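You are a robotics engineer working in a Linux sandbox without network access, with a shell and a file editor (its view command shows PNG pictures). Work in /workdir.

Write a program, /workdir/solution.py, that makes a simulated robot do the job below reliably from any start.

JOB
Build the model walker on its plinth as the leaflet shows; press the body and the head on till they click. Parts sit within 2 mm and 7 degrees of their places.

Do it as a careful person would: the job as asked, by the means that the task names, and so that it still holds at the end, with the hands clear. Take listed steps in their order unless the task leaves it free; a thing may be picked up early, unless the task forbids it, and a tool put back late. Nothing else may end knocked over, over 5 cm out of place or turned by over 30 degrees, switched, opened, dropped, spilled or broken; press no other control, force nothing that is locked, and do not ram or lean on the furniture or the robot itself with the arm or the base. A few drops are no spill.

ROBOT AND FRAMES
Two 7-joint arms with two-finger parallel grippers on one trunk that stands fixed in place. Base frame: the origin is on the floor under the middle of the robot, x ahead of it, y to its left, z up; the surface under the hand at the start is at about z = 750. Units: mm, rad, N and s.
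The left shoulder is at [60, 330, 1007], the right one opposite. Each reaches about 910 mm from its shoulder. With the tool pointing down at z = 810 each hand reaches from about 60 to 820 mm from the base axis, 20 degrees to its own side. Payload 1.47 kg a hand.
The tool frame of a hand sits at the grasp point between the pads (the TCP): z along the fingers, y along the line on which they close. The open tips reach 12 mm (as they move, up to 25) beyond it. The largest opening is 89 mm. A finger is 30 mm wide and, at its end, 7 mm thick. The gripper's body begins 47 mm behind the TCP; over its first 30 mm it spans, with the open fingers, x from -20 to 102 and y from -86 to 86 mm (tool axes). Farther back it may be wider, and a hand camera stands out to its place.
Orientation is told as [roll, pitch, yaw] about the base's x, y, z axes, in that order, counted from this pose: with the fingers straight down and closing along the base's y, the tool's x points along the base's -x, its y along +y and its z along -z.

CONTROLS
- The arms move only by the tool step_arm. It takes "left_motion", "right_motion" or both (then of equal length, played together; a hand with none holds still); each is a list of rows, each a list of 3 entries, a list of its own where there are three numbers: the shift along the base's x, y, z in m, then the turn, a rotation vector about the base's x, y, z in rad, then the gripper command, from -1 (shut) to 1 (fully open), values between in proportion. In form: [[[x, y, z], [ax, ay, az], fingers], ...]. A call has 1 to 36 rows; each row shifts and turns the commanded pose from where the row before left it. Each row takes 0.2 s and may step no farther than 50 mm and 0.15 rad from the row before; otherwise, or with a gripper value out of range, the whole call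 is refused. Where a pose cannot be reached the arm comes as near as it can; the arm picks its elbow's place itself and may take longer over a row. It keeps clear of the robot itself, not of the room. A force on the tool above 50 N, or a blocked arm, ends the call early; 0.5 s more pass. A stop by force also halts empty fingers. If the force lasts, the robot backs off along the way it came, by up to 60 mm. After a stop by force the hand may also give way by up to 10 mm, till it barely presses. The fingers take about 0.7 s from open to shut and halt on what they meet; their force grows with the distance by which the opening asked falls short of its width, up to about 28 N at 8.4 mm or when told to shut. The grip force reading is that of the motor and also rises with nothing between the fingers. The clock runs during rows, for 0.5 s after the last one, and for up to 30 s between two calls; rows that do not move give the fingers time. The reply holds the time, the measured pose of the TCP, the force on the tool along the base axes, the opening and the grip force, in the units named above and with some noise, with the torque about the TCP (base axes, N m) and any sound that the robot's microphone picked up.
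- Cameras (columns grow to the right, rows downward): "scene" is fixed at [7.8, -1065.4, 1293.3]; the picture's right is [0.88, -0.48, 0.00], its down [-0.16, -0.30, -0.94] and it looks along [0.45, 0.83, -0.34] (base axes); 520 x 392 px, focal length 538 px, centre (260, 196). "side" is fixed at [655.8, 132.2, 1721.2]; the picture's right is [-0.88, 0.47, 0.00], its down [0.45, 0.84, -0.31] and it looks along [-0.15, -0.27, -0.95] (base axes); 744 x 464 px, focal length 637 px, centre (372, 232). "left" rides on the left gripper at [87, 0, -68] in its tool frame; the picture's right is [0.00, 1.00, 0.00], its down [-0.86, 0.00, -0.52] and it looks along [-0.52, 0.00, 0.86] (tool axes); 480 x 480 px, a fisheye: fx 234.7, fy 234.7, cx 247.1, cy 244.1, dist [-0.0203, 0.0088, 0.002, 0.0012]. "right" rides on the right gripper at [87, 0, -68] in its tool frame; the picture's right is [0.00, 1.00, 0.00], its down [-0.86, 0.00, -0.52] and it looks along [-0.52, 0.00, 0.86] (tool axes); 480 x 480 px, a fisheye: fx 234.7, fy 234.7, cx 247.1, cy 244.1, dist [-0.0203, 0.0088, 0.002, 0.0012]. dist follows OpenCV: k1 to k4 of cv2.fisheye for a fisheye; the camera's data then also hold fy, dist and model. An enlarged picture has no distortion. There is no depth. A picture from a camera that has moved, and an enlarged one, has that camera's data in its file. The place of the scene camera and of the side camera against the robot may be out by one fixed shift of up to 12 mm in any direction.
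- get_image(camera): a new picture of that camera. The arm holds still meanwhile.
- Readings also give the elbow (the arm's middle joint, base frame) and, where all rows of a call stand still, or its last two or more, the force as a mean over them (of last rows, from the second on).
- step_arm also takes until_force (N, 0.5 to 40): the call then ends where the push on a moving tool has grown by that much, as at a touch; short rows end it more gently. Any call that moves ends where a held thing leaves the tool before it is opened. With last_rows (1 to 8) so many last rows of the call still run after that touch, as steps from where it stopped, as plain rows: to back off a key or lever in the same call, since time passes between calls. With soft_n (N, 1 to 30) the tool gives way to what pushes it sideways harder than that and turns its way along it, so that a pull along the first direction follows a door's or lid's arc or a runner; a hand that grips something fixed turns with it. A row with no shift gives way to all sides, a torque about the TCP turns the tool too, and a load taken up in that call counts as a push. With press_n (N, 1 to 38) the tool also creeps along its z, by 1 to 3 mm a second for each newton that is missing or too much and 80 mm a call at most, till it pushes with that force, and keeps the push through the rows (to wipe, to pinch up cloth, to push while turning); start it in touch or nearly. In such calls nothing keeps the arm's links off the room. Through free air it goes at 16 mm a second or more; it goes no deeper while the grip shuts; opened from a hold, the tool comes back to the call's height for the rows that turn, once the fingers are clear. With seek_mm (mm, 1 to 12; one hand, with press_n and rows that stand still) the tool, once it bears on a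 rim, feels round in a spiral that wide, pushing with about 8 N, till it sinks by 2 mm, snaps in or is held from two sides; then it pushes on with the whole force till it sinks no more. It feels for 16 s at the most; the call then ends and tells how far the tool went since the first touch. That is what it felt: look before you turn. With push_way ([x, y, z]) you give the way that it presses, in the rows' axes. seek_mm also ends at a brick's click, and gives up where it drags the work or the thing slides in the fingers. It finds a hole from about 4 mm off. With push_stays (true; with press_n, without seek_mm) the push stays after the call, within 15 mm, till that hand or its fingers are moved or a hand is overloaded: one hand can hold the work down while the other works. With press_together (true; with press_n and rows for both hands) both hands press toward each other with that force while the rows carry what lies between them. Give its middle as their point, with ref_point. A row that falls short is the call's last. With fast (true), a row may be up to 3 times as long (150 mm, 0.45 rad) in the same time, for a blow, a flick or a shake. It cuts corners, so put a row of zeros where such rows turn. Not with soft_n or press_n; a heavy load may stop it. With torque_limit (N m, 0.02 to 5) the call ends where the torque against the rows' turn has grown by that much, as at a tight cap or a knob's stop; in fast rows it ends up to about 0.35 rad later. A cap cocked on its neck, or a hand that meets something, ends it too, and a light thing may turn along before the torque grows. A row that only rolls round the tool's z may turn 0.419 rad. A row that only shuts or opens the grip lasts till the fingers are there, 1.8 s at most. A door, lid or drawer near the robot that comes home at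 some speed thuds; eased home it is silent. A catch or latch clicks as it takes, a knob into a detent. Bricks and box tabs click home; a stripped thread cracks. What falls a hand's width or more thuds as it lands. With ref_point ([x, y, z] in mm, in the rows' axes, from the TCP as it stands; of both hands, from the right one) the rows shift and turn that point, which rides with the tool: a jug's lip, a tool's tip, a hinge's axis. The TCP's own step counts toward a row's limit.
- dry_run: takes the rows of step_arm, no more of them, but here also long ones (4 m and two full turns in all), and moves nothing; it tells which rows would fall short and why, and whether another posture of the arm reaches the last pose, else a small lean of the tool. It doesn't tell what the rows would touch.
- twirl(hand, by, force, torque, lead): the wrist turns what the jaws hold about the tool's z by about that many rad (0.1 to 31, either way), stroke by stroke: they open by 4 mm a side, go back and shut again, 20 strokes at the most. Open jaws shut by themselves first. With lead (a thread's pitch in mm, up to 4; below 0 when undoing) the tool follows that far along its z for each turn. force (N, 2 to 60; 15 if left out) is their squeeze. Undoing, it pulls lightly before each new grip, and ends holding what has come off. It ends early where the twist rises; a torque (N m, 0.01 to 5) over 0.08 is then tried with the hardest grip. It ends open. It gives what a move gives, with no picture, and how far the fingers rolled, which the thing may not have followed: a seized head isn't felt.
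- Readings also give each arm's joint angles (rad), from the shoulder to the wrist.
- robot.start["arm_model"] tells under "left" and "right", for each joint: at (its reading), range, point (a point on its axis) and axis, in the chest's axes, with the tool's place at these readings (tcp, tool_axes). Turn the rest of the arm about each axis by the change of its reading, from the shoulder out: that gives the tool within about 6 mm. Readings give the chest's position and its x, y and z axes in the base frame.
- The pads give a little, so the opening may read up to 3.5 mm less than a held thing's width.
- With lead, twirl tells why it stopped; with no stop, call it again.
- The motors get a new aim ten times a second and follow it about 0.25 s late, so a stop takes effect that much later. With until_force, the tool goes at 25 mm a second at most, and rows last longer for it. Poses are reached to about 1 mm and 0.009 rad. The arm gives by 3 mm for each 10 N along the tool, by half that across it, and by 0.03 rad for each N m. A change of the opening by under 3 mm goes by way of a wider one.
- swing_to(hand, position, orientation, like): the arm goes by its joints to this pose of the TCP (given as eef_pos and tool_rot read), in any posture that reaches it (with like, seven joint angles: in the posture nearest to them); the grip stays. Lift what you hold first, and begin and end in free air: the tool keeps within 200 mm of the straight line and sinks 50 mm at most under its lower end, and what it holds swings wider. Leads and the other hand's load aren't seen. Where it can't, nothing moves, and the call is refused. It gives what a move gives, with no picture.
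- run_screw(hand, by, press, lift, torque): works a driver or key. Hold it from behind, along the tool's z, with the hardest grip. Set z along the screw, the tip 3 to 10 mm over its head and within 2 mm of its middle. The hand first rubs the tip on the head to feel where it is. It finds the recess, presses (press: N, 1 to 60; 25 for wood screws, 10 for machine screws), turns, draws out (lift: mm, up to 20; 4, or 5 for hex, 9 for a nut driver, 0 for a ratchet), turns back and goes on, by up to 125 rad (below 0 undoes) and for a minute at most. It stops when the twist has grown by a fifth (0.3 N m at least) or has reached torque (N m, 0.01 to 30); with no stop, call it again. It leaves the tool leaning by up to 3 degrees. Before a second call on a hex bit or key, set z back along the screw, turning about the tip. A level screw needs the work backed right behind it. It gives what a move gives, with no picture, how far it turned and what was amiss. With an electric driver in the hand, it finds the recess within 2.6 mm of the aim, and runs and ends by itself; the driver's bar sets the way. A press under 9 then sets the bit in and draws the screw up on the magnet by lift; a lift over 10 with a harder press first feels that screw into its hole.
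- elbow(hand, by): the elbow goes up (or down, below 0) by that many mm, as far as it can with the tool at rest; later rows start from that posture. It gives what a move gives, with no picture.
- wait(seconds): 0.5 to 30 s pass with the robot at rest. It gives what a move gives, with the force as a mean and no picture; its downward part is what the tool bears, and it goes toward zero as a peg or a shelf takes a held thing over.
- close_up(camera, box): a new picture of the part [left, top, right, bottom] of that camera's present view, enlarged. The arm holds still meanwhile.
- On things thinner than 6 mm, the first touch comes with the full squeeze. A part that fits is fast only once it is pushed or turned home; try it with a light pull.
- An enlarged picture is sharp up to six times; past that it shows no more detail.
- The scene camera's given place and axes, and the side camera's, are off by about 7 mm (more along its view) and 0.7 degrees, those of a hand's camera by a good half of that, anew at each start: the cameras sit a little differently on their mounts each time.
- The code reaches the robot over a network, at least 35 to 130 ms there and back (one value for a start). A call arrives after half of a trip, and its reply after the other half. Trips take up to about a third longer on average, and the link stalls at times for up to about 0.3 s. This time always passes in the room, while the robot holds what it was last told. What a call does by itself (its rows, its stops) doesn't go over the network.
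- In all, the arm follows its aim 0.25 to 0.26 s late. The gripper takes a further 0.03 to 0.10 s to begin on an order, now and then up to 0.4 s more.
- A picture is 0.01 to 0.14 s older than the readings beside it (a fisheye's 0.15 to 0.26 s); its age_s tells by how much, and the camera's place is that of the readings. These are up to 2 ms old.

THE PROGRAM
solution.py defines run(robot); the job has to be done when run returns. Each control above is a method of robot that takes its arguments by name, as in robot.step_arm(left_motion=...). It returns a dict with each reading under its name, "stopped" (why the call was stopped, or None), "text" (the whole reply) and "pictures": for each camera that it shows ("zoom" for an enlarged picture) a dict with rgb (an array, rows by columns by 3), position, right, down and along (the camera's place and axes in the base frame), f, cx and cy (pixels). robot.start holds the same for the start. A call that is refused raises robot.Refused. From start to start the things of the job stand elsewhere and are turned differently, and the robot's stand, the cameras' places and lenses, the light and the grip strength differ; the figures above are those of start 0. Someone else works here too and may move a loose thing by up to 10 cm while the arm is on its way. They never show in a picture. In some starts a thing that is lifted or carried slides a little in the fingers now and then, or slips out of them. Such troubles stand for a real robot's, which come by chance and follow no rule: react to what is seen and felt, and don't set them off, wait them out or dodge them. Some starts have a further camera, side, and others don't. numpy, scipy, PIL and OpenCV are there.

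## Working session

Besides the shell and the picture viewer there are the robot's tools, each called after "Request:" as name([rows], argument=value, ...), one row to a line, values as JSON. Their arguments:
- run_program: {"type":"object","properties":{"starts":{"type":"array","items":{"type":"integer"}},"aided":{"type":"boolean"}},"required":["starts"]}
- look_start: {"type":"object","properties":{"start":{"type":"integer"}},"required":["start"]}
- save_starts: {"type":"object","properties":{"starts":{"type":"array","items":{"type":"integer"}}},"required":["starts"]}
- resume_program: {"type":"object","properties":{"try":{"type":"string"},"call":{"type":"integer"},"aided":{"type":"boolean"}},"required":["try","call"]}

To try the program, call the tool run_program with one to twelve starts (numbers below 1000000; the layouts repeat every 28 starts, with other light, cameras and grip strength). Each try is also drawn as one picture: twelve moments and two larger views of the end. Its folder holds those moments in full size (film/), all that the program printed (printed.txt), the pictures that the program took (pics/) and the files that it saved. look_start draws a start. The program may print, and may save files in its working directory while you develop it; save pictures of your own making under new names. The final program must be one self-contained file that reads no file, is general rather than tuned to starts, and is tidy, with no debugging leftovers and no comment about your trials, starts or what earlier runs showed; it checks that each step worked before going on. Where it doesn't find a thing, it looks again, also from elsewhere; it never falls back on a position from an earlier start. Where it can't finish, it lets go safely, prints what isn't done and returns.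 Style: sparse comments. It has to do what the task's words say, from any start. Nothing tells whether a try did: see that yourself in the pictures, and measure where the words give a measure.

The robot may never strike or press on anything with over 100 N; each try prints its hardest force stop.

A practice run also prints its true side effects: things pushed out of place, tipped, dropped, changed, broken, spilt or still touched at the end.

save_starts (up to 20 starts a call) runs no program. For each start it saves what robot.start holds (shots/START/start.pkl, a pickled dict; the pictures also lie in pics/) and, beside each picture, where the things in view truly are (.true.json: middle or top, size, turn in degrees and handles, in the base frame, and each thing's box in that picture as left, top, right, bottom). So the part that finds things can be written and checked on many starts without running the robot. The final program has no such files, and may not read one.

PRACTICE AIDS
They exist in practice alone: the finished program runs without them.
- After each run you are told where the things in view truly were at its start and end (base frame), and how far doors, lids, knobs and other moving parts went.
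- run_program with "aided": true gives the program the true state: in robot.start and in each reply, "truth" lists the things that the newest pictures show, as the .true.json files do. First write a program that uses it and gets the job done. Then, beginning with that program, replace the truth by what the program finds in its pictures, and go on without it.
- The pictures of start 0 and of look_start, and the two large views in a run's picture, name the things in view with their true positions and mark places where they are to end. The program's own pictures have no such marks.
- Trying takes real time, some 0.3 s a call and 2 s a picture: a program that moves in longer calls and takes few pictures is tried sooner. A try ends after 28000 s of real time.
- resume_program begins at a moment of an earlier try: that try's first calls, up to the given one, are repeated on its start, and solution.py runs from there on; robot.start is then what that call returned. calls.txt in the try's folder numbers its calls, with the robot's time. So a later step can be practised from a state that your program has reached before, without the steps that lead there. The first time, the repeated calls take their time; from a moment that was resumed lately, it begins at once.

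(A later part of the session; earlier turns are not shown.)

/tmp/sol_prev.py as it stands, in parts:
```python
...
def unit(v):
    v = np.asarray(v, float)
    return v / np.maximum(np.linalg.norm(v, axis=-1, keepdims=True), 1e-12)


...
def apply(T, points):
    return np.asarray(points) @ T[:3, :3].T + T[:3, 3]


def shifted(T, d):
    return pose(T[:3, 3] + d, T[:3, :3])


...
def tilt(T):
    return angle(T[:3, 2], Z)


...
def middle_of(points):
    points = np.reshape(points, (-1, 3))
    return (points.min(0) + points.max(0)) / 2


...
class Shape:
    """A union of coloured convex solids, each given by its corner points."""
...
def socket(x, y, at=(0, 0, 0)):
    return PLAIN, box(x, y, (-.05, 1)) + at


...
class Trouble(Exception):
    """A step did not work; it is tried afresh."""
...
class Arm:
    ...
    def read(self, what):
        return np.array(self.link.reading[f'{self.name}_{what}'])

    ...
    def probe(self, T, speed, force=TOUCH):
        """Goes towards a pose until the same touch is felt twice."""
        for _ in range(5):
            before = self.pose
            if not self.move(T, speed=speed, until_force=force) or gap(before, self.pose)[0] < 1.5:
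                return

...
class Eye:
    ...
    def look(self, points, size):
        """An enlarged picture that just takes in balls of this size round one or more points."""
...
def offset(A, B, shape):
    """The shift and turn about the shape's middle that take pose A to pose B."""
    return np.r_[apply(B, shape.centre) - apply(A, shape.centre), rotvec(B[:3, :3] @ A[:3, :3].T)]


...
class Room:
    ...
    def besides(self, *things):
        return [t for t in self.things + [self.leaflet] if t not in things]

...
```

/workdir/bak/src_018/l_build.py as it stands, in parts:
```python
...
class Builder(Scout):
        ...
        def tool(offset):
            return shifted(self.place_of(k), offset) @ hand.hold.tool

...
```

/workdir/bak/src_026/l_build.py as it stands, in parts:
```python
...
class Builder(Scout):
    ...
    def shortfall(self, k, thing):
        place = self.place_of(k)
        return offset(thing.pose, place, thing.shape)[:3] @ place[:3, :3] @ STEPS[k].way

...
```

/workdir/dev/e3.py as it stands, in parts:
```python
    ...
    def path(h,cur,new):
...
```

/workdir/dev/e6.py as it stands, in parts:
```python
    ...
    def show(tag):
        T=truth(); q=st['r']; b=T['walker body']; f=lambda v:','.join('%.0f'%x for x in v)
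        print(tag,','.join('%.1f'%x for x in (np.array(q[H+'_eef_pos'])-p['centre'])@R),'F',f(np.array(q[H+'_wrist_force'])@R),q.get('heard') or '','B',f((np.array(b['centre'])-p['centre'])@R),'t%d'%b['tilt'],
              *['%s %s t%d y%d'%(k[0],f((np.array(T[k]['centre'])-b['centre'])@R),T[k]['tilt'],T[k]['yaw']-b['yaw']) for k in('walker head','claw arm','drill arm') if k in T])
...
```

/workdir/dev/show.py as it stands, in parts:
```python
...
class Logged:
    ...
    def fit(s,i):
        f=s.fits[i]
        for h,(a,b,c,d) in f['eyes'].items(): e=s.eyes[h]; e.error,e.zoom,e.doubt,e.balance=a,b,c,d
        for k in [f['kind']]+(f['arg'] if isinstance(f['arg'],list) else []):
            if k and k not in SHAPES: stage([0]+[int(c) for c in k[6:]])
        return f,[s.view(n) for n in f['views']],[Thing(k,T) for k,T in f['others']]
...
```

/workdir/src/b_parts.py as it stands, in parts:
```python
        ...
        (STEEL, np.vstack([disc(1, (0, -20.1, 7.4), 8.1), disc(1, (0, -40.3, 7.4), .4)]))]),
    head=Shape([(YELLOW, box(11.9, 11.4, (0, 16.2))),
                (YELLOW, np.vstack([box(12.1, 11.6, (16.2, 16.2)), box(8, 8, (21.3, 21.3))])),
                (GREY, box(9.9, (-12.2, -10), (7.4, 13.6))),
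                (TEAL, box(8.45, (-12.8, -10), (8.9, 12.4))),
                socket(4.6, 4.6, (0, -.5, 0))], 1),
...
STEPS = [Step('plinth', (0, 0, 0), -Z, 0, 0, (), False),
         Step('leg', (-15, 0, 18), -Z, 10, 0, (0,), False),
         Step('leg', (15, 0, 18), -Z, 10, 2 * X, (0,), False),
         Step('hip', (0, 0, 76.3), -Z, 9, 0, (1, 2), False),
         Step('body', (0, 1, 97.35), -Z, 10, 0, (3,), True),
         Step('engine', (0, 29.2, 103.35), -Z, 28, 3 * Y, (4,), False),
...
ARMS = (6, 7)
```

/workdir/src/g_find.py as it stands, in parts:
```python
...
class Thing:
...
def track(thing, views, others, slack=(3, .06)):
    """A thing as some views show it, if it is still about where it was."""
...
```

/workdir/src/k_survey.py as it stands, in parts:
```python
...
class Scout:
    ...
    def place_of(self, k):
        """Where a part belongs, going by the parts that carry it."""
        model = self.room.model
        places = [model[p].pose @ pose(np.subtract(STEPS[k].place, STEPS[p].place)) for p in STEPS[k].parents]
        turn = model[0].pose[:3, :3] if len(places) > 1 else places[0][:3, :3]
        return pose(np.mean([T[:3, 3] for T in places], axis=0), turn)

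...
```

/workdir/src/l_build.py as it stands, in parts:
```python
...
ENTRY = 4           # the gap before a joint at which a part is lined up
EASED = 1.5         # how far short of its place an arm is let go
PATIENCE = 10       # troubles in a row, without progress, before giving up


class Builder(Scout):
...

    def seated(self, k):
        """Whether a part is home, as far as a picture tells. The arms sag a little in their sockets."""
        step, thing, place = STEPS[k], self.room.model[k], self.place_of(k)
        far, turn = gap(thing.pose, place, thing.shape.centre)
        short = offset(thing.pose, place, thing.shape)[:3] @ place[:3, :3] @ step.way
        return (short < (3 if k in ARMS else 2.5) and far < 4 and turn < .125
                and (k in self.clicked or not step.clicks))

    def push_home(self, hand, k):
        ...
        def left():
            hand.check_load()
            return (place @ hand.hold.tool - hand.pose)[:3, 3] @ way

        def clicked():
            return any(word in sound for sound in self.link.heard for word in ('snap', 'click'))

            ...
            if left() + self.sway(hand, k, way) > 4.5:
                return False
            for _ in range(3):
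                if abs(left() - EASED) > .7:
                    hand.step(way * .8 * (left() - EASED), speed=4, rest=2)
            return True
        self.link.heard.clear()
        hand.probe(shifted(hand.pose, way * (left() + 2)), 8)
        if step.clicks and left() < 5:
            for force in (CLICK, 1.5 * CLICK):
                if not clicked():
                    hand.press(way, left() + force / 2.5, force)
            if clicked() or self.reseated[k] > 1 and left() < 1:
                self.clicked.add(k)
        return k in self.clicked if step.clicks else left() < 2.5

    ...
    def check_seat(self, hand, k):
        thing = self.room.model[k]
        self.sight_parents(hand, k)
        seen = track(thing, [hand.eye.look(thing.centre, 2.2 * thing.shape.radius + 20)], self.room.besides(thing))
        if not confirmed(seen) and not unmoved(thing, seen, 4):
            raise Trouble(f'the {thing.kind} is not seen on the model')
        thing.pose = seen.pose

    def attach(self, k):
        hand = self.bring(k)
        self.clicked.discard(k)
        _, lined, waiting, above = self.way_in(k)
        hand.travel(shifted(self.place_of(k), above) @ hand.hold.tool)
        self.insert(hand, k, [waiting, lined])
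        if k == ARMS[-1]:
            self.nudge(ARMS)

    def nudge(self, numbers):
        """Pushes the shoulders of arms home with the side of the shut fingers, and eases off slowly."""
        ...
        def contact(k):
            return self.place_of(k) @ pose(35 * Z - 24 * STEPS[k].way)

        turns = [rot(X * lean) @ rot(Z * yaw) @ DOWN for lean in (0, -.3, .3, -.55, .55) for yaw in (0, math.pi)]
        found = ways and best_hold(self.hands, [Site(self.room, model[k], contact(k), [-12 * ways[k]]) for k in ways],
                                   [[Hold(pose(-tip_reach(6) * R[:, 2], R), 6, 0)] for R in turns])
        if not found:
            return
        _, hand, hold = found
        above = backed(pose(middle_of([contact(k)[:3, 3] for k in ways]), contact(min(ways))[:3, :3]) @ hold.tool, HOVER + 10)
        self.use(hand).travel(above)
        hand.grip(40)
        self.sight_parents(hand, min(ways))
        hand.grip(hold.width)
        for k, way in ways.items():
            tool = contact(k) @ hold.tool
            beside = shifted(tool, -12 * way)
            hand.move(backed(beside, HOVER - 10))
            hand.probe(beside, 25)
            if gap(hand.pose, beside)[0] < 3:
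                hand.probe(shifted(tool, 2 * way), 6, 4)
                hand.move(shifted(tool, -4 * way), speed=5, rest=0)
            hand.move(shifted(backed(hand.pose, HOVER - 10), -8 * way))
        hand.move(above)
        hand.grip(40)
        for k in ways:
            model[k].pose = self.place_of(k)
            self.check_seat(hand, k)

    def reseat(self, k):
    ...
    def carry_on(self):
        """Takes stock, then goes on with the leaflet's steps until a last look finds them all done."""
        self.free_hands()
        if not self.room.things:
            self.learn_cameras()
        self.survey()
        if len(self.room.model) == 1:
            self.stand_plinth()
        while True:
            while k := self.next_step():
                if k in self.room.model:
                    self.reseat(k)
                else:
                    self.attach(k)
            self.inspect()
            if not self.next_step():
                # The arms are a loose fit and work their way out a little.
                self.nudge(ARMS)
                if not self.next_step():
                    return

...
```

```bash
cd /workdir; cat dev/t_drop.py dev/t_stuck.py dev/ds.py dev/mk.sh; ls dev/cache; cat dev/t_bias2.py; cat dev/t_held.py
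```

```text
"""random drops round the model: is there a plan?"""
exec(open('/workdir/dev/t_stuck.py').read().split("if __name__=='__main__':\n    B=")[0])
from scipy.optimize import minimize
def base(run):
    f='/workdir/dev/cache/b_%s.pkl'%run
    L=Logged(run); B=Builder(L.link.robot); room=B.room
    if not os.path.exists(f):
        V=[L.view(k) for k in first_glances(L,0)]
        for v in V: balance_colours(v)
        room.find_sheets(V); T=[x for x in L.fits if x['kind']=='plinth' and x['name']=='track'][-1]['T']
        pickle.dump((room.board.pose,room.leaflet.pose,room.bare,T),open(f,'wb'))
    b,l,room.bare,T=pickle.load(open(f,'rb')); room.board,room.leaflet=Thing('board',b),Thing('leaflet',l); room.table=b[2,3]; room.fixtures=[room.board,Thing('stand',l)]
    return B,T
def drop(room,kind,rng,spread=55):
    sh=SHAPES[kind]; P=room.model[0].pose; pts=sh.cloud[::2]-sh.mass_centre
    def ground(p):
        q=apply(inv(P),p); z=room.floor(p)*1.
        for (x0,x1,y0,y1,h) in ((-58,58,-42,42,18),(36,52,14,30,32),(-52,-38,18,32,28))+((-26.5,-3.5,-22,16,31),(3.5,26.5,-22,16,31))[:len(room.model)-1]:
            z=np.where((q[:,0]>x0)&(q[:,0]<x1)&(q[:,1]>y0)&(q[:,1]<y1),np.maximum(z,P[2,3]+h),z)
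        return z
    while 1:
        c=P[:3,3]*(1,1,0)+np.r_[rng.normal(0,spread,2),0]; R0=Rotation.random(random_state=rng).as_matrix()
        def h(w): p=pts@(rot(np.r_[w,0])@R0).T+c; return (ground(p)-p[:,2]).max()
        r=minimize(h,[0,0],method='Nelder-Mead',options=dict(initial_simplex=[[0,0],[.3,0],[0,.3]],xatol=.003,fatol=.03))
        R=rot(np.r_[r.x,0])@R0; T=pose(c+Z*r.fun-R@sh.mass_centre,R); p=apply(T,sh.cloud)
        if all(t.shape.distance(apply(inv(t.pose),p)).min()>-1 for t in room.model.values()): return Thing(kind,T)
def plan(B,k,t): return plan_move(B.room,B.hands,t,Site(B.room,t,B.place_of(k),B.way_in(k),steepest=.6,weight=1.6))
if __name__=='__main__':
    out=[]; seed=int(os.environ.get('SEED',0))
    for run in sys.argv[1:]:
        B,T=base(run); room=B.room; rng=np.random.default_rng(seed+int(run.split('start')[1])); line=''; t0=time.time()
        for k in (2,3,4,5,6,7,8,6,7):
            room.model={j:Thing(STEPS[j].kind,T@pose(STEPS[j].place)) for j in range(k)}; t=drop(room,STEPS[k].kind,rng); room.loose=[t]
            p=plan(B,k,t); a=p or plan_aside(room,B.hands,t,free_places(room,B.hands,t,t.centre,90)); q=apply(inv(T),t.centre)
            line+=' %s(%d,%d)%s'%(t.kind[:2],*q[:2],'ok' if p else 'ASIDE' if a else 'NONE'); out.append((run,k,t.pose,bool(p),bool(a)))
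        print(run[-2:],T[:2,3].round(),'%ds'%(time.time()-t0),line,flush=True)
    pickle.dump(out,open('/workdir/dev/cache/drops_%s_%d.pkl'%(sys.argv[1],seed),'wb'))
"""state of a logged run at a fit, for the planner"""
exec(open('/workdir/dev/t_spot.py').read().split("if __name__=='__main__':\n  rows")[0])
def state(run,i,n):
    L=Logged(run); V=[L.view(k) for k in first_glances(L,0)]; f,_,O=L.fit(i); B=Builder(L.link.robot); room=B.room
    for h in B.hands: e=L.eyes[h.name]; h.eye.error=e.error
    room.find_sheets(V); pl=[o for o in O if o.kind=='plinth'][0]
    room.model={k:Thing(STEPS[k].kind,pl.pose@pose(STEPS[k].place)) for k in range(n)}
    room.loose=[o for o in O if o.kind in PARTS and o.centre[2]<800]+[Thing(f['kind'],f['T'])]
    return B
if __name__=='__main__':
    B=state('026_start61',97,7); room=B.room; t=room.loose[-1]; print([x.kind for x in room.loose],apply(inv(room.model[0].pose),t.centre))
    s=Site(room,t,t.pose)
    for fam in holds(t.kind):
        if np.isfinite(s.strain(fam[0])):
            best=[]
            for h in fam:
                boxes=hand_boxes(h.width+PLAY,h.width); best.append(min(room.clearance(x,boxes,t) for x in s.stances(h)))
            h=fam[int(np.argmax(best))]
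            print('slant %d w %.0f n %d best clear %.1f flaw %.2f'%(np.degrees(slant(t.pose@h.tool)),h.width,len(fam),max(best),h.flaw),[s.reaches(x,h) for x in B.hands])
    print(plan_aside(room,B.hands,t,free_places(room,B.hands,t,t.centre,90)))
import sys,json,glob,pickle,time,os
sys.path.insert(0,'/workdir/dev')
os.environ.setdefault('OMP_NUM_THREADS','1'); os.environ.setdefault('OPENBLAS_NUM_THREADS','1')
for _f in sorted(glob.glob('/workdir/src/*.py')): exec(compile(open(_f).read(),_f,'exec'))
from mont import mont
NAME={'display plinth':'plinth','walker leg':'leg','walker hip block':'hip','walker body':'body','engine pack':'engine','claw arm':'claw','drill arm':'drill','walker head':'head'}
RUNS=sorted(glob.glob('/workdir/runs/01[45]_*'))
def readpic(f):
    j=json.load(open(f[:-3]+'json'))
    for k in('position','right','down','along','dist'):
        if k in j: j[k]=np.array(j[k])
    j['rgb']=cv2.imread(f)[:,:,::-1].copy(); return j
class Run:
    def __init__(s,d):
        s.d=d; s.start=int(d.split('start')[1]); J=json.load(open(d+'/meta.json')); s.meta=J['meta']
        s.truth=[]
        for t in J['truth']:
            if not any(u['name']==t['name'] and np.linalg.norm(np.subtract(u['centre'],t['centre']))<6 for u in s.truth): s.truth.append(t)
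        s.parts=[t for t in s.truth if t['name'] in NAME]
        class R: start=pickle.load(open(f'/workdir/shots/{s.start%28}/start.pkl','rb')); Refused=ValueError
        s.link=Link(R); s.arms={h:Arm(s.link,h) for h in('left','right')}; s.eyes={h:Eye(a) for h,a in s.arms.items()}
        F=[f for f in sorted(glob.glob(d+'/pics/*.png')) if '/000_' not in f]; s.views=[]
        for m,f in zip(s.meta,F):
            v=View(s.eyes[m['hand']],readpic(f),np.array(m['tool']),m['opening']); v.tag=m['tag']; v.point=np.array(m['point']); v.hand=m['hand']; v.file=f; s.views.append(v)
    def of(s,t,tags=('part','near','calib')): return [v for v in s.views if v.tag in tags and np.linalg.norm(v.point-t['centre'])<6]
def tpose(t):
    sh=SHAPES[NAME[t['name']]]; R=rot(Z*np.radians(t['yaw'])); p=np.array(t['centre'])-R@sh.centre; p[2]=t['foot_top_z'][0]; return pose(p,R)
def overlay(view,shape,T,size=200,others=(),text='',margin=1.15):
    c=apply(T,shape.centre); uv=view.project(c[None])[0]; r=shape.radius/view.grain(c)*margin; k=size/2/r
    im=cv2.warpAffine(view.rgb[:,:,::-1],np.array([[-k,0,size/2+k*uv[0]],[0,-k,size/2+k*uv[1]]]),(size,size),flags=cv2.INTER_LINEAR)
    im=(255*(im/255.)**.8).astype(np.uint8)
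    e=outline(shape,T,view,others)
    if len(e[0]):
        for p in (uv-view.project(e[0]))*k+size/2: im[int(np.clip(round(p[1]),0,size-1)),int(np.clip(round(p[0]),0,size-1))]=(0,255,0)
    cv2.putText(im,text,(2,12),0,.4,(255,0,255),1); return im
def balance(r):
    for v in r.views[:2]:
        G=np.stack(np.meshgrid(np.arange(330,760,8.),np.arange(-480,480,8.),[750.]),-1)[:,:,0]
        c=v.colours(v.project(G)).reshape(-1,3)[v.covers(G.reshape(-1,3))]; k=c[:,2]/(c[:,0]+1); w=c[np.abs(k-np.percentile(k,35))<.06]
        v.eye.balance=TABLE_COLOUR/np.median(w,0)
#!/bin/bash
cd /workdir; cat src/*.py > solution.py; [ "$1" = final ] || cat dev/hook.py >> solution.py; python -c "import ast;ast.parse(open('/workdir/solution.py').read())" && wc -l solution.py
b_022_start59.pkl
b_023_start62.pkl
b_023_start63.pkl
b_023_start64.pkl
b_023_start66.pkl
b_023_start67.pkl
b_026_start61.pkl
b_026_start65.pkl
b_026_start68.pkl
b_026_start69.pkl
b_026_start70.pkl
b_026_start88.pkl
b_027_start76.pkl
drops_026_start61_0.pkl
w28.pkl
w32.pkl
w33.pkl
w34.pkl
w35.pkl
w36.pkl
w37.pkl
w38.pkl
w39.pkl
w40.pkl
w41.pkl
w42.pkl
w43.pkl
w44.pkl
w45.pkl
"""mean error of fits in the tool's frame (est - true), by kind and by held / not held"""
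import sys,re,pickle,numpy as np,glob,os,collections
exec(''.join(open('/workdir/src/'+f).read() for f in('a_geom.py','b_parts.py')))
NAME={'plinth':'display plinth','leg':'walker leg','hip':'walker hip block','body':'walker body','engine':'engine pack','claw':'claw arm','drill':'drill arm','head':'walker head'}
rows=collections.defaultdict(list)
for d in sys.argv[1:]:
    if not os.path.exists(d+'/dev.pkl'): continue
    D=pickle.load(open(d+'/dev.pkl','rb')); V,F=D['views'],D['fits']; per=collections.defaultdict(list)
    for f in F:
        if f['name']!='track' or len(f['views'])!=1 or f['kind'] not in NAME: continue
        v=V[f['views'][0]]; c=apply(f['T'],SHAPES[f['kind']].centre); t=[np.array(x['centre']) for x in v['truth'] if x['name']==NAME[f['kind']]]
        if not t or tilt(f['T'])>.2: continue
        t=min(t,key=lambda x:np.linalg.norm(x-c)); e=c-t
        if np.linalg.norm(e)>4: continue
        loc=apply(inv(v['tool']),c); ray=unit(loc-(87,0,-68)); e=e@v['tool'][:3,:3]
        up=unit(np.cross(ray,Y)); held=np.linalg.norm(loc)<45 and v['opening']<60 and abs(loc[1])<8
        per[f['kind'],'held' if held else 'free'].append([e[0],e[1],e[2],e@ray,e@up,np.linalg.norm(loc-(87,0,-68))])
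    for k,r in per.items(): rows[k].append(np.mean(r,0))
for k in sorted(rows): print(k,len(rows[k]),'x y z | ray up | dist',np.mean(rows[k],0).round(2),'sd',np.std(rows[k],0)[:5].round(2))
"""in-hand tracks: free against pad-parallel"""
exec(open('/workdir/dev/show.py').read().split("if __name__")[0])
R=[]
for d in sys.argv[1:]:
    L=Logged(d)
    for i,f in enumerate(L.fits):
        if f['name']!='track' or not f['slack'] or f['slack'][1]!=.1: continue
        f,V,O=L.fit(i); sh=SHAPES[f['kind']]; ax=V[0].tool[:3,1]
        c=[x for x in V[0].truth if NAME.get(x['name'])==f['kind']]
        if not c: continue
        x=min(c,key=lambda x:np.linalg.norm(apply(f['T0'],sh.centre)-x['centre']))
        a=track(Thing(f['kind'],f['T0']),V,O,(3,.1)); b=track(Thing(f['kind'],squared(sh,f['T0'],ax)),V,O,(3,.1,ax))
        def e(t): return np.r_[t.centre-x['centre'],np.degrees(wrap(math.atan2(t.pose[1,0],t.pose[0,0])-np.radians(x['yaw']))) if x['tilt']<60 else 0,np.degrees(tilt(t.pose))-x['tilt'],t.agreement,t.merit]
        R.append((d,i,f['kind'],e(a),e(b),np.degrees(gap(a.pose,b.pose)[1]),gap(a.pose,b.pose,sh.centre)[0]))
pickle.dump(R,open('/tmp/held_%s.pkl'%sys.argv[1],'wb'))
```

```bash
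cd /workdir; cat dev/e7.py; cat dev/e7_code.py; cat dev/t_bias.py; cat dev/brief.sh
```

```text
def run(robot):
    _G['log']=open('log.txt','w')
    def raw(d,speed,f=-1,rest=1,**k):
        n=int(max(1,np.ceil(np.linalg.norm(d)/(speed/5))))
        return robot.step_arm(left_motion=[[(np.array(d)/n/1000).tolist(),[0,0,0],f]]*n+[[[0,0,0],[0,0,0],f]]*rest,**k)
    raw([0,0,-13],8,until_force=5); z0=raw([0,0,-6.5],8,until_force=5)['left_eef_pos'][2]
    r=raw([0,0,-11.7],6,until_force=20); raw([0,0,11.7-(z0-r['left_eef_pos'][2])],10); raw([0,0,0],10,f=-.23,rest=0); raw([0,0,70],30,f=-.23)
    D=_pk.load(open('/workdir/dev/res76.pkl','rb')); P={h:robot.get_image(camera=h) for h in('left','right')}
    robot.start.update({k:v for k,v in P['right'].items() if k!='pictures'}); robot.start['pictures']={h:P[h]['pictures'][h] for h in P}
    B=Builder(robot); room=B.room
    for h in B.hands: h.eye.error,h.eye.zoom,h.eye.doubt,h.eye.balance=D['eyes'][h.name]
    B.hands[0].fingers=-.23
    room.model={k:Thing(STEPS[k].kind,D['plinth']@pose(STEPS[k].place)) for k in range(9)}; B.clicked={4,8}
    b,l,room.bare,_=_pk.load(open('/workdir/dev/cache/b_027_start76.pkl','rb')); room.board,room.leaflet=Thing('board',b),Thing('leaflet',l); room.table=b[2,3]; room.fixtures=[room.board,Thing('stand',l)]
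    R=D['plinth'][:3,:3]
    def show(tag=''):
        t=robot.get_image(camera='scene')['truth']; T={x['name']:x for x in (t if isinstance(t,list) else t['things'])}; b=T['walker body']; f=lambda v:','.join('%.0f'%x for x in v)
        print(tag,'%.0f'%B.link.reading['t'],'B %s t%d'%(f((np.array(b['centre'])-D['plinth'][:3,3])@R),b['tilt']),*['%s %s t%d'%(k[0],f((np.array(T[k]['centre'])-b['centre'])@R),T[k]['tilt']) for k in('claw arm','drill arm') if k in T])
    def mis(hand):
        out=[]
        for k in ARMS:
            B.check_seat(hand,k); out.append(_mis(B,k))
        print('%.0f'%B.link.reading['t'],*out)
    try: exec(open('/workdir/dev/e7_code.py').read(),dict(globals(),**locals()))
    except Exception: print(_tb.format_exc()[-700:])
hand=B.hands[0]; model=room.model
Rr=rot(Z*0)@DOWN
def setup(k):
    way=R@STEPS[k].way
    best=None
    for yaw in (0,math.pi):
        Q=rot(Z*yaw)@DOWN; tool=B.place_of(k)@pose(35*Z-24*STEPS[k].way)@pose(-tip_reach(6)*Q[:,2],Q)
        if hand.solve(tool) is not None: best=tool
    return way,best
way,tool=setup(7)
hand.travel(backed(shifted(tool,-34*-way),80)); hand.grip(40); mis(hand); hand.grip(6)
way,tool=setup(7); beside=shifted(tool,-12*way)
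hand.move(backed(beside,60)); hand.probe(beside,25)
for d in (-4,-2,0,2,4,6):
    hand.move(shifted(tool,d*way),speed=6,rest=3); show('%d %.1f F%.1f'%(d,(hand.pose-tool)[:3,3]@way,hand.read('wrist_force')@way))
    if d==2: 
        v=robot.close_up(camera='left',box=[170,170,330,330])
for d in (4,2,0,-2,-4):
    hand.move(shifted(tool,d*way),speed=5,rest=3); show('%d %.1f F%.1f'%(d,(hand.pose-tool)[:3,3]@way,hand.read('wrist_force')@way))
hand.move(shifted(backed(hand.pose,60),-8*way)); hand.move(backed(shifted(tool,-34*-way),80)); hand.grip(40); mis(hand)
"""aiming error (true minus believed offset from the seat) at each first push, plinth frame; and depth of the first stop"""
import sys,re,pickle,numpy as np,glob,os,collections
exec(''.join(open('/workdir/src/'+f).read() for f in('a_geom.py','b_parts.py')))
NAME={'plinth':'display plinth','leg':'walker leg','hip':'walker hip block','body':'walker body','engine':'engine pack','claw':'claw arm','drill':'drill arm','head':'walker head'}
rows=collections.defaultdict(list)
for d in sys.argv[1:]:
    if not os.path.exists(d+'/dev.pkl'): continue
    D=pickle.load(open(d+'/dev.pkl','rb')); V,F=D['views'],D['fits']; L=open(d+'/log.txt').read().split('\n'); k=None
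    for i,l in enumerate(L):
        m=re.search(r'attach (\d)',l)
        if m: k=int(m[1])
        if 'push_home' in l and k in(3,4,5,8):
            ids=[int(x) for l2 in L[i-5:i] for x in re.findall(r'#(\d+) track',l2)]; kind=STEPS[k].kind; p=STEPS[k].parents[0]; pk=STEPS[p].kind
            own=[j for j in ids if F[j]['kind']==kind]; par=[j for j in ids if F[j]['kind']==pk]
            if not own or not par or k==3: continue
            a,b=F[own[-2] if len(own)>1 and '027' in d else own[-1]],F[par[-1]]
            tr=lambda f,kd:next((np.array(x['centre']) for x in V[f['views'][0]]['truth'] if x['name']==NAME[kd]),None)
            ta,tb=tr(a,kind),tr(b,pk)
            if ta is None or tb is None: continue
            R=b['T'][:3,:3]
            # true seated offset: mean of the later views
            later=[(np.array(x['centre'])-y['centre'])@R for v in V[b['views'][0]+2:] for x in v['truth'] for y in v['truth'] if x['name']==NAME[kind] and y['name']==NAME[pk]]
            if not later: continue
            seat=np.median(later,axis=0) if k!=5 else np.mean(later,0)
            est=(apply(a['T'],SHAPES[kind].centre)-apply(b['T'],SHAPES[pk].centre))@R-(np.add(STEPS[k].place,SHAPES[kind].centre)-np.add(STEPS[p].place,SHAPES[pk].centre))
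            err=(ta-tb)@R-np.mean(later,0)-est; cam=(V[a['views'][0]]['tool'][:3,0]@R)[:2]
            zs=[float(x) for l2 in L[i:i+6] for x in re.findall(r'-> \[\S+ \S+ (\S+)\]',l2)]
            rows[kind].append((d[-11:],cam.round(),err.round(1),l.split('push_home')[1],np.round(np.subtract(zs[:2],zs[-1]),1) if zs else '',np.mean(later,0)))
for kind,r in rows.items():
    print(kind,'mean',np.mean([x[2] for x in r],0).round(2),'sd',np.std([x[2] for x in r],0).round(2),'seat',np.mean([x[5] for x in r],0).round(2))
    if kind in os.environ.get('K','head'):
        for x in r: print('  ',*x[:5])
#!/bin/bash
# brief.sh RUN [from to]: log without the routine lines
awk -v a=${2:-0} -v b=${3:-99999} '$1>=a && $1<=b' /workdir/runs/$1/log.txt | grep -v "step \[" | sed -E 's/ +/ /g; s/ v \[([0-9, ]*)\] [0-9.]+s/ v\1/' | cut -c1-${W:-150}
```

```bash
cd /workdir; ls -d runs/02[2-7]_*; cat > dev/t_head.py <<'EOF'
"""refit logged head views with other head sizes: error along the camera ray"""
exec(open('/workdir/dev/show.py').read().split("if __name__")[0])
def head(s):
    return Shape([(YELLOW, box(11.9*s, 11.4*s, (0, 16.2))),
                (YELLOW, np.vstack([box(12.1*s, 11.6*s, (16.2, 16.2)), box(8*s, 8*s, (21.3, 21.3))])),
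                (GREY, box(9.9*s, (-12.2*s, -10), (7.4, 13.6))),
                (TEAL, box(8.45*s, (-12.8*s, -10), (8.9, 12.4))),
                socket(4.6, 4.6, (0, -.5, 0))], 1)
S={s:head(s) for s in (1,.994,.988)}
rows=collections.defaultdict(list)
for d in sys.argv[1:]:
    if not os.path.exists(d+'/dev.pkl'): continue
    L=Logged(d); per=collections.defaultdict(list)
    for i,f in enumerate(L.fits):
        if f['name']!='track' or f['kind']!='head' or len(f['views'])!=1 or tilt(f['T'])>.2: continue
        m=L.meta[f['views'][0]]; x=[x for x in m['truth'] if x['name']=='walker head']
        if not x: continue
        c=apply(f['T'],SHAPES['head'].centre); loc=apply(inv(m['tool']),c); held=np.linalg.norm(loc)<45 and m['opening']<60 and abs(loc[1])<8
        f,V,O=L.fit(i)
        for s,sh in S.items():
            SHAPES['head']=sh
            t=track(Thing('head',f['T']),V,O,*([f['slack']] if f['slack'] else [])); e=(t.centre-x[0]['centre'])@m['tool'][:3,:3]
            ray=unit(loc-(87,0,-68))
            if np.linalg.norm(e)<4: per[held,s].append(np.r_[e,e@ray,t.agreement])
    for k,r in per.items(): rows[k].append(np.mean(r,0))
for k in sorted(rows): print(k,len(rows[k]),np.mean(rows[k],0).round(2),'sd',np.std(rows[k],0)[:4].round(2))
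EOF
timeout 550 python dev/t_head.py runs/02[2367]_*
```

```text
runs/022_start56
runs/022_start59
runs/023_start60
runs/023_start62
runs/023_start63
runs/023_start64
runs/023_start66
runs/023_start67
runs/024_start62
runs/025_start62
runs/026_start61
runs/026_start65
runs/026_start68
runs/026_start69
runs/026_start70
runs/026_start88
runs/027_start71
runs/027_start72
runs/027_start73
runs/027_start74
runs/027_start75
runs/027_start76
(np.False_, 0.988) 18 [-0.45  0.14 -0.79 -0.47  0.86  0.71] sd [0.7  0.95 0.9  0.96]
(np.False_, 0.994) 18 [-0.89  0.14 -0.    0.43  0.86  0.72] sd [0.7  0.95 0.87 0.93]
(np.False_, 1) 17 [-1.24  0.07  0.68  1.2   0.86  0.71] sd [0.59 0.93 0.75 0.72]
(np.True_, 0.988) 18 [-0.38  0.02 -0.27  0.08  0.83  0.76] sd [0.86 0.94 0.88 1.03]
(np.True_, 0.994) 18 [-0.77  0.01  0.09  0.6   0.83  0.77] sd [0.83 0.94 0.84 0.97]
(np.True_, 1) 18 [-1.14  0.01  0.45  1.13  0.83  0.78] sd [0.81 0.96 0.81 0.92]
```

```bash
cd /workdir; python dev/t_bias2.py runs/02[2367]_*; python dev/t_bias.py runs/02[67]_*
```

```text
('body', 'free') 19 x y z | ray up | dist [-5.9000e-01  6.0000e-02  3.9000e-01  6.8000e-01  2.9000e-01  1.7617e+02] sd [0.52 0.43 0.66 0.67 0.48]
('body', 'held') 19 x y z | ray up | dist [-7.7000e-01 -5.0000e-02  4.6000e-01  8.7000e-01  2.3000e-01  1.2255e+02] sd [0.67 0.77 0.6  0.7  0.56]
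('claw', 'free') 19 x y z | ray up | dist [-4.9000e-01  5.0000e-02  2.8000e-01  5.5000e-01  2.7000e-01  1.6112e+02] sd [0.68 0.54 0.64 0.76 0.55]
('claw', 'held') 2 x y z | ray up | dist [ -1.66   0.29   0.37   1.44   0.94 123.6 ] sd [0.54 0.07 0.36 0.16 0.56]
('drill', 'free') 19 x y z | ray up | dist [ -0.59  -0.37   0.56   0.84   0.17 156.9 ] sd [0.55 0.66 0.66 0.7  0.48]
('drill', 'held') 4 x y z | ray up | dist [-1.0000e-01 -2.7000e-01 -2.1000e-01 -7.0000e-02  2.0000e-01  1.1832e+02] sd [0.32 0.41 0.36 0.49 0.04]
('engine', 'free') 19 x y z | ray up | dist [-7.0000e-02 -9.0000e-02 -5.5000e-01 -4.2000e-01  3.3000e-01  1.8345e+02] sd [0.52 0.77 0.7  0.71 0.49]
('engine', 'held') 19 x y z | ray up | dist [-2.7000e-01  1.0000e-02 -3.0000e-02  1.8000e-01  2.0000e-01  1.2976e+02] sd [0.79 0.86 0.65 0.76 0.68]
('head', 'free') 17 x y z | ray up | dist [-1.2100e+00  8.0000e-02  6.6000e-01  1.1600e+00  7.5000e-01  1.8262e+02] sd [0.57 0.91 0.75 0.71 0.62]
('head', 'held') 18 x y z | ray up | dist [-1.1500e+00  1.0000e-02  4.5000e-01  1.1300e+00  5.1000e-01  1.2521e+02] sd [0.79 0.94 0.79 0.89 0.68]
('hip', 'free') 19 x y z | ray up | dist [-5.7000e-01  6.0000e-02  3.6000e-01  6.0000e-01  3.3000e-01  1.8025e+02] sd [0.56 0.67 0.72 0.77 0.48]
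('hip', 'held') 19 x y z | ray up | dist [-1.030e+00  5.000e-02  4.000e-01  1.030e+00  4.200e-01  1.224e+02] sd [0.64 0.69 0.63 0.66 0.61]
('leg', 'free') 20 x y z | ray up | dist [ -0.75  -0.     0.5    0.82   0.42 195.26] sd [0.45 0.44 0.62 0.63 0.45]
('leg', 'held') 20 x y z | ray up | dist [-6.800e-01 -1.200e-01  5.300e-01  8.700e-01  1.600e-01  1.306e+02] sd [0.59 0.64 0.71 0.67 0.62]
('plinth', 'free') 20 x y z | ray up | dist [ 2.0000e-02 -2.3000e-01 -1.8000e-01 -1.6000e-01  5.0000e-02  2.0704e+02] sd [0.54 0.6  0.58 0.56 0.56]
('plinth', 'held') 13 x y z | ray up | dist [-1.3000e-01 -3.3000e-01 -3.5000e-01 -1.7000e-01  3.3000e-01  1.3012e+02] sd [0.62 0.49 0.69 0.76 0.53]
body mean [-0.22 -0.43  0.02] sd [0.45 1.02 0.81] seat [-0.05  3.53 31.88]
engine mean [ 0.05 -0.45 -0.13] sd [0.52 0.48 0.32] seat [ 0.07 28.28  3.19]
head mean [-0.03  0.29  0.07] sd [0.59 0.71 0.38] seat [ 0.   -0.47 29.  ]
   026_start65 [-0. -1.] [ 0.3 -1.4  0.5]  [-0.2 -0.2 11.6] [5.4 5.1]
   026_start68 [0. 1.] [0.5 0.3 0.1]  [0.1 -0.3 11.8] [5.  4.6]
   026_start69 [0. 1.] [-0.3  0.2 -0.1]  [-0.0 -0.5 13.3] [4.9 4.7]
   026_start70 [-0.  1.] [-0.   0.8  0. ]  [0.3 -0.2 12.4] [4.3 4.3]
   026_start88 [0. 1.] [-0.7  0.5 -0.2]  [0.3 -0.3 11.4] [5.3 5.1]
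   027_start71 [ 0. -1.] [-1.1 -0.7 -0.4]  [0.1 -0.5 11.4] [4.9 4.9]
   027_start72 [0. 1.] [ 1.1  0.3 -0.1]  [-0.2 0.1 11.7] [5.4 5.2]
   027_start73 [0. 1.] [-0.3  0.6 -0.2]  [0.4 -0.0 12.0] [5.1 4.9]
   027_start74 [0. 1.] [ 0.5  0.7 -0.1]  [-0.7 -0.0 11.5] [5.1 4.4]
   027_start75 [-0.  1.] [-0.4  0.6  0.3]  [0.3 0.1 11.7] [5.  4.9]
   027_start76 [-0.  1.] [0.1 1.3 1. ]  [-0.1 -0.2 11.1] [5.7 4.8]
```

```bash
cd /workdir; python - <<'EOF'
import re
def sub(f,a,b):
    s=open(f).read(); assert s.count(a)==1,(f,a,s.count(a)); open(f,'w').write(s.replace(a,b))
sub('src/b_parts.py','''box(11.9, 11.4, (0, 16.2))),
                (YELLOW, np.vstack([box(12.1, 11.6, (16.2, 16.2)), box(8, 8, (21.3, 21.3))])),
                (GREY, box(9.9, (-12.2, -10), (7.4, 13.6))),
                (TEAL, box(8.45, (-12.8, -10), (8.9, 12.4))),''','''box(11.8, 11.3, (0, 16.2))),
                (YELLOW, np.vstack([box(12, 11.5, (16.2, 16.2)), box(7.95, 7.95, (21.3, 21.3))])),
                (GREY, box(9.8, (-12.1, -10), (7.4, 13.6))),
                (TEAL, box(8.4, (-12.7, -10), (8.9, 12.4))),''')
f='src/l_build.py'
sub(f,'''EASED = 1.5         # how far short of its place an arm is let go
''','''EASED = 1.5         # how far short of its place an arm is let go
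SNUG = 1.4          # how far short of its place an arm may stay
''')
sub(f,'''    def seated(self, k):
        """Whether a part is home, as far as a picture tells. The arms sag a little in their sockets."""
        step, thing, place = STEPS[k], self.room.model[k], self.place_of(k)
        far, turn = gap(thing.pose, place, thing.shape.centre)
        short = offset(thing.pose, place, thing.shape)[:3] @ place[:3, :3] @ step.way
        return (short < (3 if k in ARMS else 2.5) and far < 4 and turn < .125
                and (k in self.clicked or not step.clicks))
''','''    def shortfall(self, k):
        """How far a part on the model has yet to go along its way in."""
        thing, place = self.room.model[k], self.place_of(k)
        return offset(thing.pose, place, thing.shape)[:3] @ place[:3, :3] @ STEPS[k].way

    def seated(self, k):
        """Whether a part is home, as far as a picture tells."""
        thing = self.room.model[k]
        far, turn = gap(thing.pose, self.place_of(k), thing.shape.centre)
        return self.shortfall(k) < 2.5 and far < 4 and turn < .125 and (k in self.clicked or not STEPS[k].clicks)

    def check_arms(self, hand):
        """It is trouble if an arm has been jolted off the model."""
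        arms = [self.room.model[k] for k in ARMS if k in self.room.model]
        views = arms and [hand.eye.look([thing.centre for thing in arms], 80)]
        for thing in arms:
            seen = track(thing, views, self.room.besides(thing) + [hand.load])
            if seen.area > 250 and seen.agreement[0] < 0:
                raise Trouble(f'the {thing.kind} has come off')
''')
sub(f,'''        if step.clicks and left() < 5:
            for force''','''        if step.clicks and left() < 5:
            if not clicked():
                self.check_arms(hand)
            for force''')
sub(f,'''        if k == ARMS[-1]:
            self.nudge(ARMS)
''','''        if k == ARMS[-1]:
            self.nudge(ARMS)
            self.snug_arms()
''')
sub(f,'''middle_of([contact(k)[:3, 3] for k in ways]), contact(min(ways))[:3, :3])''','''middle_of([contact(k)[:3, 3] for k in ARMS]), contact(min(ways))[:3, :3])''')
sub(f,'''            if gap(hand.pose, beside)[0] < 3:
                hand.probe(shifted(tool, 2 * way), 6, 4)''','''            if (beside - hand.pose)[:3, 3] @ tool[:3, 2] < 3:
                hand.probe(shifted(tool, 1.5 * way), 6, 4)''')
sub(f,'''        for k in ways:
            model[k].pose = self.place_of(k)
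            self.check_seat(hand, k)
''','''        for k in sorted(set(ARMS) & set(model)):
            model[k].pose = self.place_of(k)
            self.check_seat(hand, k)

    def snug_arms(self):
        """The arms are a loose fit: any jolt, even from nudging the other one, may work them out a little."""
        for _ in range(5):
            self.nudge([k for k in ARMS if k in self.room.model and self.shortfall(k) > SNUG])
''')
sub(f,'''                # The arms are a loose fit and work their way out a little.
                self.nudge(ARMS)
''','''                self.snug_arms()
''')
EOF
grep -n "review\|=> True 1:" runs/027_start7[1-6]/log.txt | grep "=> True 1:" | sed -E 's/ +/ /g' | grep "8:" | sed -E 's/1:.*5:/5:/' | cut -c1-200; python dev/arms.py 027_start71 | tail -12
```

```text
runs/027_start71/log.txt:223: 517 c346 => True 5:[-0.3 -0.7 0.2] 0.4 deg 6:[-1.6 0.1 -1.5] 4.7 deg 7:[1.7 0.0 -1.3] 5.0 deg 8:[0.0 0.0 0.0] 0.0 deg
runs/027_start72/log.txt:205:[0.8 -1.1 -0.3] 1.6 deg 6:[-1.8 0.2 -1.5] 4.7 deg 7:[1.7 0.2 -1.3] 4.6 deg 8:[0.4 -0.5 -0.3] 0.7 deg
runs/027_start73/log.txt:253: 597 c375 => True 5:[-0.1 0.1 -0.1] 2.2 deg 6:[-1.9 0.4 -1.3] 4.6 deg 8:[-0.2 0.0 -0.1] 1.1 deg
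runs/027_start73/log.txt:267: 610 c383 => True 5:[-0.0 -0.3 -0.2] 2.3 deg 6:[-1.8 0.2 -1.0] 4.7 deg 8:[0.8 -0.9 -0.2] 0.1 deg
runs/027_start73/log.txt:348: 807 c493 => True 5:[0.0 0.0 0.0] 0.0 deg 6:[-2.0 0.5 -1.4] 4.6 deg 7:[0.9 0.3 -0.9] 3.5 deg 8:[0.3 0.7 -0.3] 1.0 deg
runs/027_start74/log.txt:243: 610 c385 => True 5:[0.5 0.3 -0.2] 2.3 deg 6:[-1.5 0.5 -1.1] 4.5 deg 7:[2.1 -0.0 -1.0] 5.5 deg 8:[0.2 0.1 0.0] 1.6 deg
runs/027_start75/log.txt:246: 607 c380 => True 5:[0.2 -0.1 0.3] 1.8 deg 6:[-2.1 0.3 -1.4] 5.4 deg 7:[1.7 0.3 -0.9] 4.2 deg 8:[-0.3 -0.1 0.0] 0.4 deg
runs/027_start76/log.txt:118: 304 c177 => True 1:[0.2 0.2 0.0] 0.1 deg 2:[-0.2 0.2 -0.1] 0.4 deg 3:[-0.5 0.3 -0.6] 0.4 deg
runs/027_start76/log.txt:246: 562 c358 => True 5:[0.3 0.4 0.4] 1.8 deg 6:[-1.7 0.4 -1.2] 4.7 deg 8:[-0.3 0.2 0.2] 0.4 deg
runs/027_start76/log.txt:260: 574 c366 => True 5:[1.2 -0.8 -0.1] 2.0 deg 6:[-0.7 -0.1 -1.2] 5.1 deg 8:[0.6 -0.8 -0.3] 1.1 deg
runs/027_start76/log.txt:332: 728 c458 => True 5:[0.3 -0.2 -0.2] 1.8 deg 6:[-1.0 0.2 -1.2] 2.6 deg 7:[0.3 0.1 -0.7] 1.5 deg 8:[0.2 0.3 -0.2] 1.1 deg
387 body [571.0, -68.0, 882.0] 0 claw  -1.1   1.1  -1.0 t3 y0.0 ['attach 7 drill']
422 body [571.0, -68.0, 882.0] 0 claw  -1.8   0.9  -1.0 t4 y0.0 | drill   3.1   1.4   0.3 t1 y1.0 ['push_home [13.']
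422 body [571.0, -68.0, 882.0] 0 claw  -1.8   0.9  -1.0 t4 y0.0 | drill   2.1   1.6   0.3 t1 y1.0 []
427 body [571.0, -68.0, 882.0] 0 claw  -1.8   0.9  -1.0 t4 y0.0 | drill   1.9   0.7  -0.7 t6 y1.0 []
427 body [571.0, -68.0, 882.0] 0 claw  -1.8   0.9  -1.0 t4 y0.0 | drill   1.9   0.7  -0.7 t6 y1.0 ['nudge (6, 7)']
456 body [571.0, -68.0, 882.0] 0 claw  -1.8   0.9  -1.0 t4 y-1.0 | drill  -0.1   1.2  -0.7 t0 y0.0 []
456 body [571.0, -68.0, 882.0] 0 claw  -1.8   0.9  -1.0 t4 y-1.0 | drill  -0.1   1.2  -0.7 t0 y0.0 ['attach 8 head']
477 body [571.0, -68.0, 882.0] 0 claw  -1.8   0.9  -1.0 t4 y-1.0 | drill   0.9   0.9  -0.7 t5 y0.0 []
483 body [571.0, -68.0, 882.0] 0 claw  -1.8   0.9  -1.0 t5 y-1.0 | drill   0.9   0.9  -0.7 t5 y0.0 []
501 body [571.0, -69.0, 882.0] 0 claw  -1.1  -0.4  -1.0 t5 y0.0 | drill   1.9   0.7  -0.7 t5 y-1.0 ['push_home [0.1']
517 body [571.0, -69.0, 882.0] 0 claw  -1.1  -0.4  -1.0 t5 y0.0 | drill   1.9   0.7  -0.7 t5 y-1.0 ['nudge (6, 7)']
551 body [571.0, -69.0, 882.0] 0 claw  -0.9   0.6  -1.0 t4 y-1.0 | drill   0.6  -0.0  -0.7 t3 y-1.0 []
```

```bash
cd /workdir; for r in runs/02[67]_*; do echo $r $(awk '/nudge/{n=1; printf "| "} n&&/=> \[/{sub(/.*=> /,""); printf "%s ", $0} /attach|inspect/{n=0}' $r/log.txt); done
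```

```text
runs/026_start61
runs/026_start65 | [-1.7 0.2 -1.7] 4.6 deg [1.2 -0.1 -1.2] 2.5 deg | [-1.0 0.3 -1.3] 3.1 deg [1.2 0.0 -1.1] 2.1 deg
runs/026_start68 | [-1.8 0.1 -1.2] 4.2 deg [0.1 0.1 -0.7] 0.6 deg | [-1.7 -0.1 -1.3] 4.1 deg [0.2 0.4 -0.7] 2.0 deg
runs/026_start69 | [-1.2 0.0 -1.3] 3.5 deg [2.0 0.4 -1.6] 3.7 deg | [-1.7 0.1 -1.5] 2.7 deg [1.1 0.3 -1.1] 2.5 deg
runs/026_start70 | [-1.2 0.2 -1.2] 2.6 deg [1.7 -0.1 -1.6] 4.1 deg | [-1.0 0.2 -1.6] 3.2 deg [0.5 0.0 -1.0] 0.5 deg
runs/026_start88 | [-1.5 0.1 -1.4] 3.7 deg [0.6 0.2 -0.9] 2.8 deg | [0.9 0.6 -1.6] 3.7 deg | [-1.6 0.4 -1.2] 4.0 deg [0.1 0.4 -0.7] 0.6 deg
runs/027_start71 | [-1.5 0.1 -0.5] 2.9 deg [-0.0 0.4 -0.2] 0.4 deg | [-1.9 -0.0 -0.8] 4.2 deg [0.5 0.1 -0.6] 2.8 deg
runs/027_start72 | [-1.2 0.0 -1.2] 2.7 deg [0.7 0.2 -1.0] 2.7 deg | [-1.1 0.3 -1.1] 2.8 deg [0.0 0.2 -0.7] 0.6 deg
runs/027_start73 | [-1.3 0.0 -1.5] 2.7 deg [1.1 -0.1 -1.2] 3.1 deg | [-1.6 0.4 -1.5] 3.5 deg [1.2 0.1 -1.6] 3.3 deg | [-1.2 0.1 -1.5] 2.9 deg [1.1 0.2 -1.2] 3.1 deg
runs/027_start74 | [-0.9 0.2 -1.6] 2.0 deg [0.9 0.3 -0.6] 3.2 deg | [-1.0 0.1 -1.4] 2.1 deg [0.9 0.3 -0.7] 3.1 deg
runs/027_start75 | [-2.0 0.1 -1.7] 4.6 deg [0.7 0.3 -1.0] 2.5 deg | [-1.4 0.4 -1.3] 3.4 deg [0.6 0.3 -0.8] 2.5 deg
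runs/027_start76 | [-1.1 0.0 -1.7] 2.9 deg [1.7 0.2 -1.3] 4.7 deg | [-0.9 0.2 -1.4] 2.7 deg [0.4 0.3 -0.9] 1.4 deg | [-1.0 0.1 -1.6] 2.9 deg [0.8 0.4 -0.9] 2.9 deg
```

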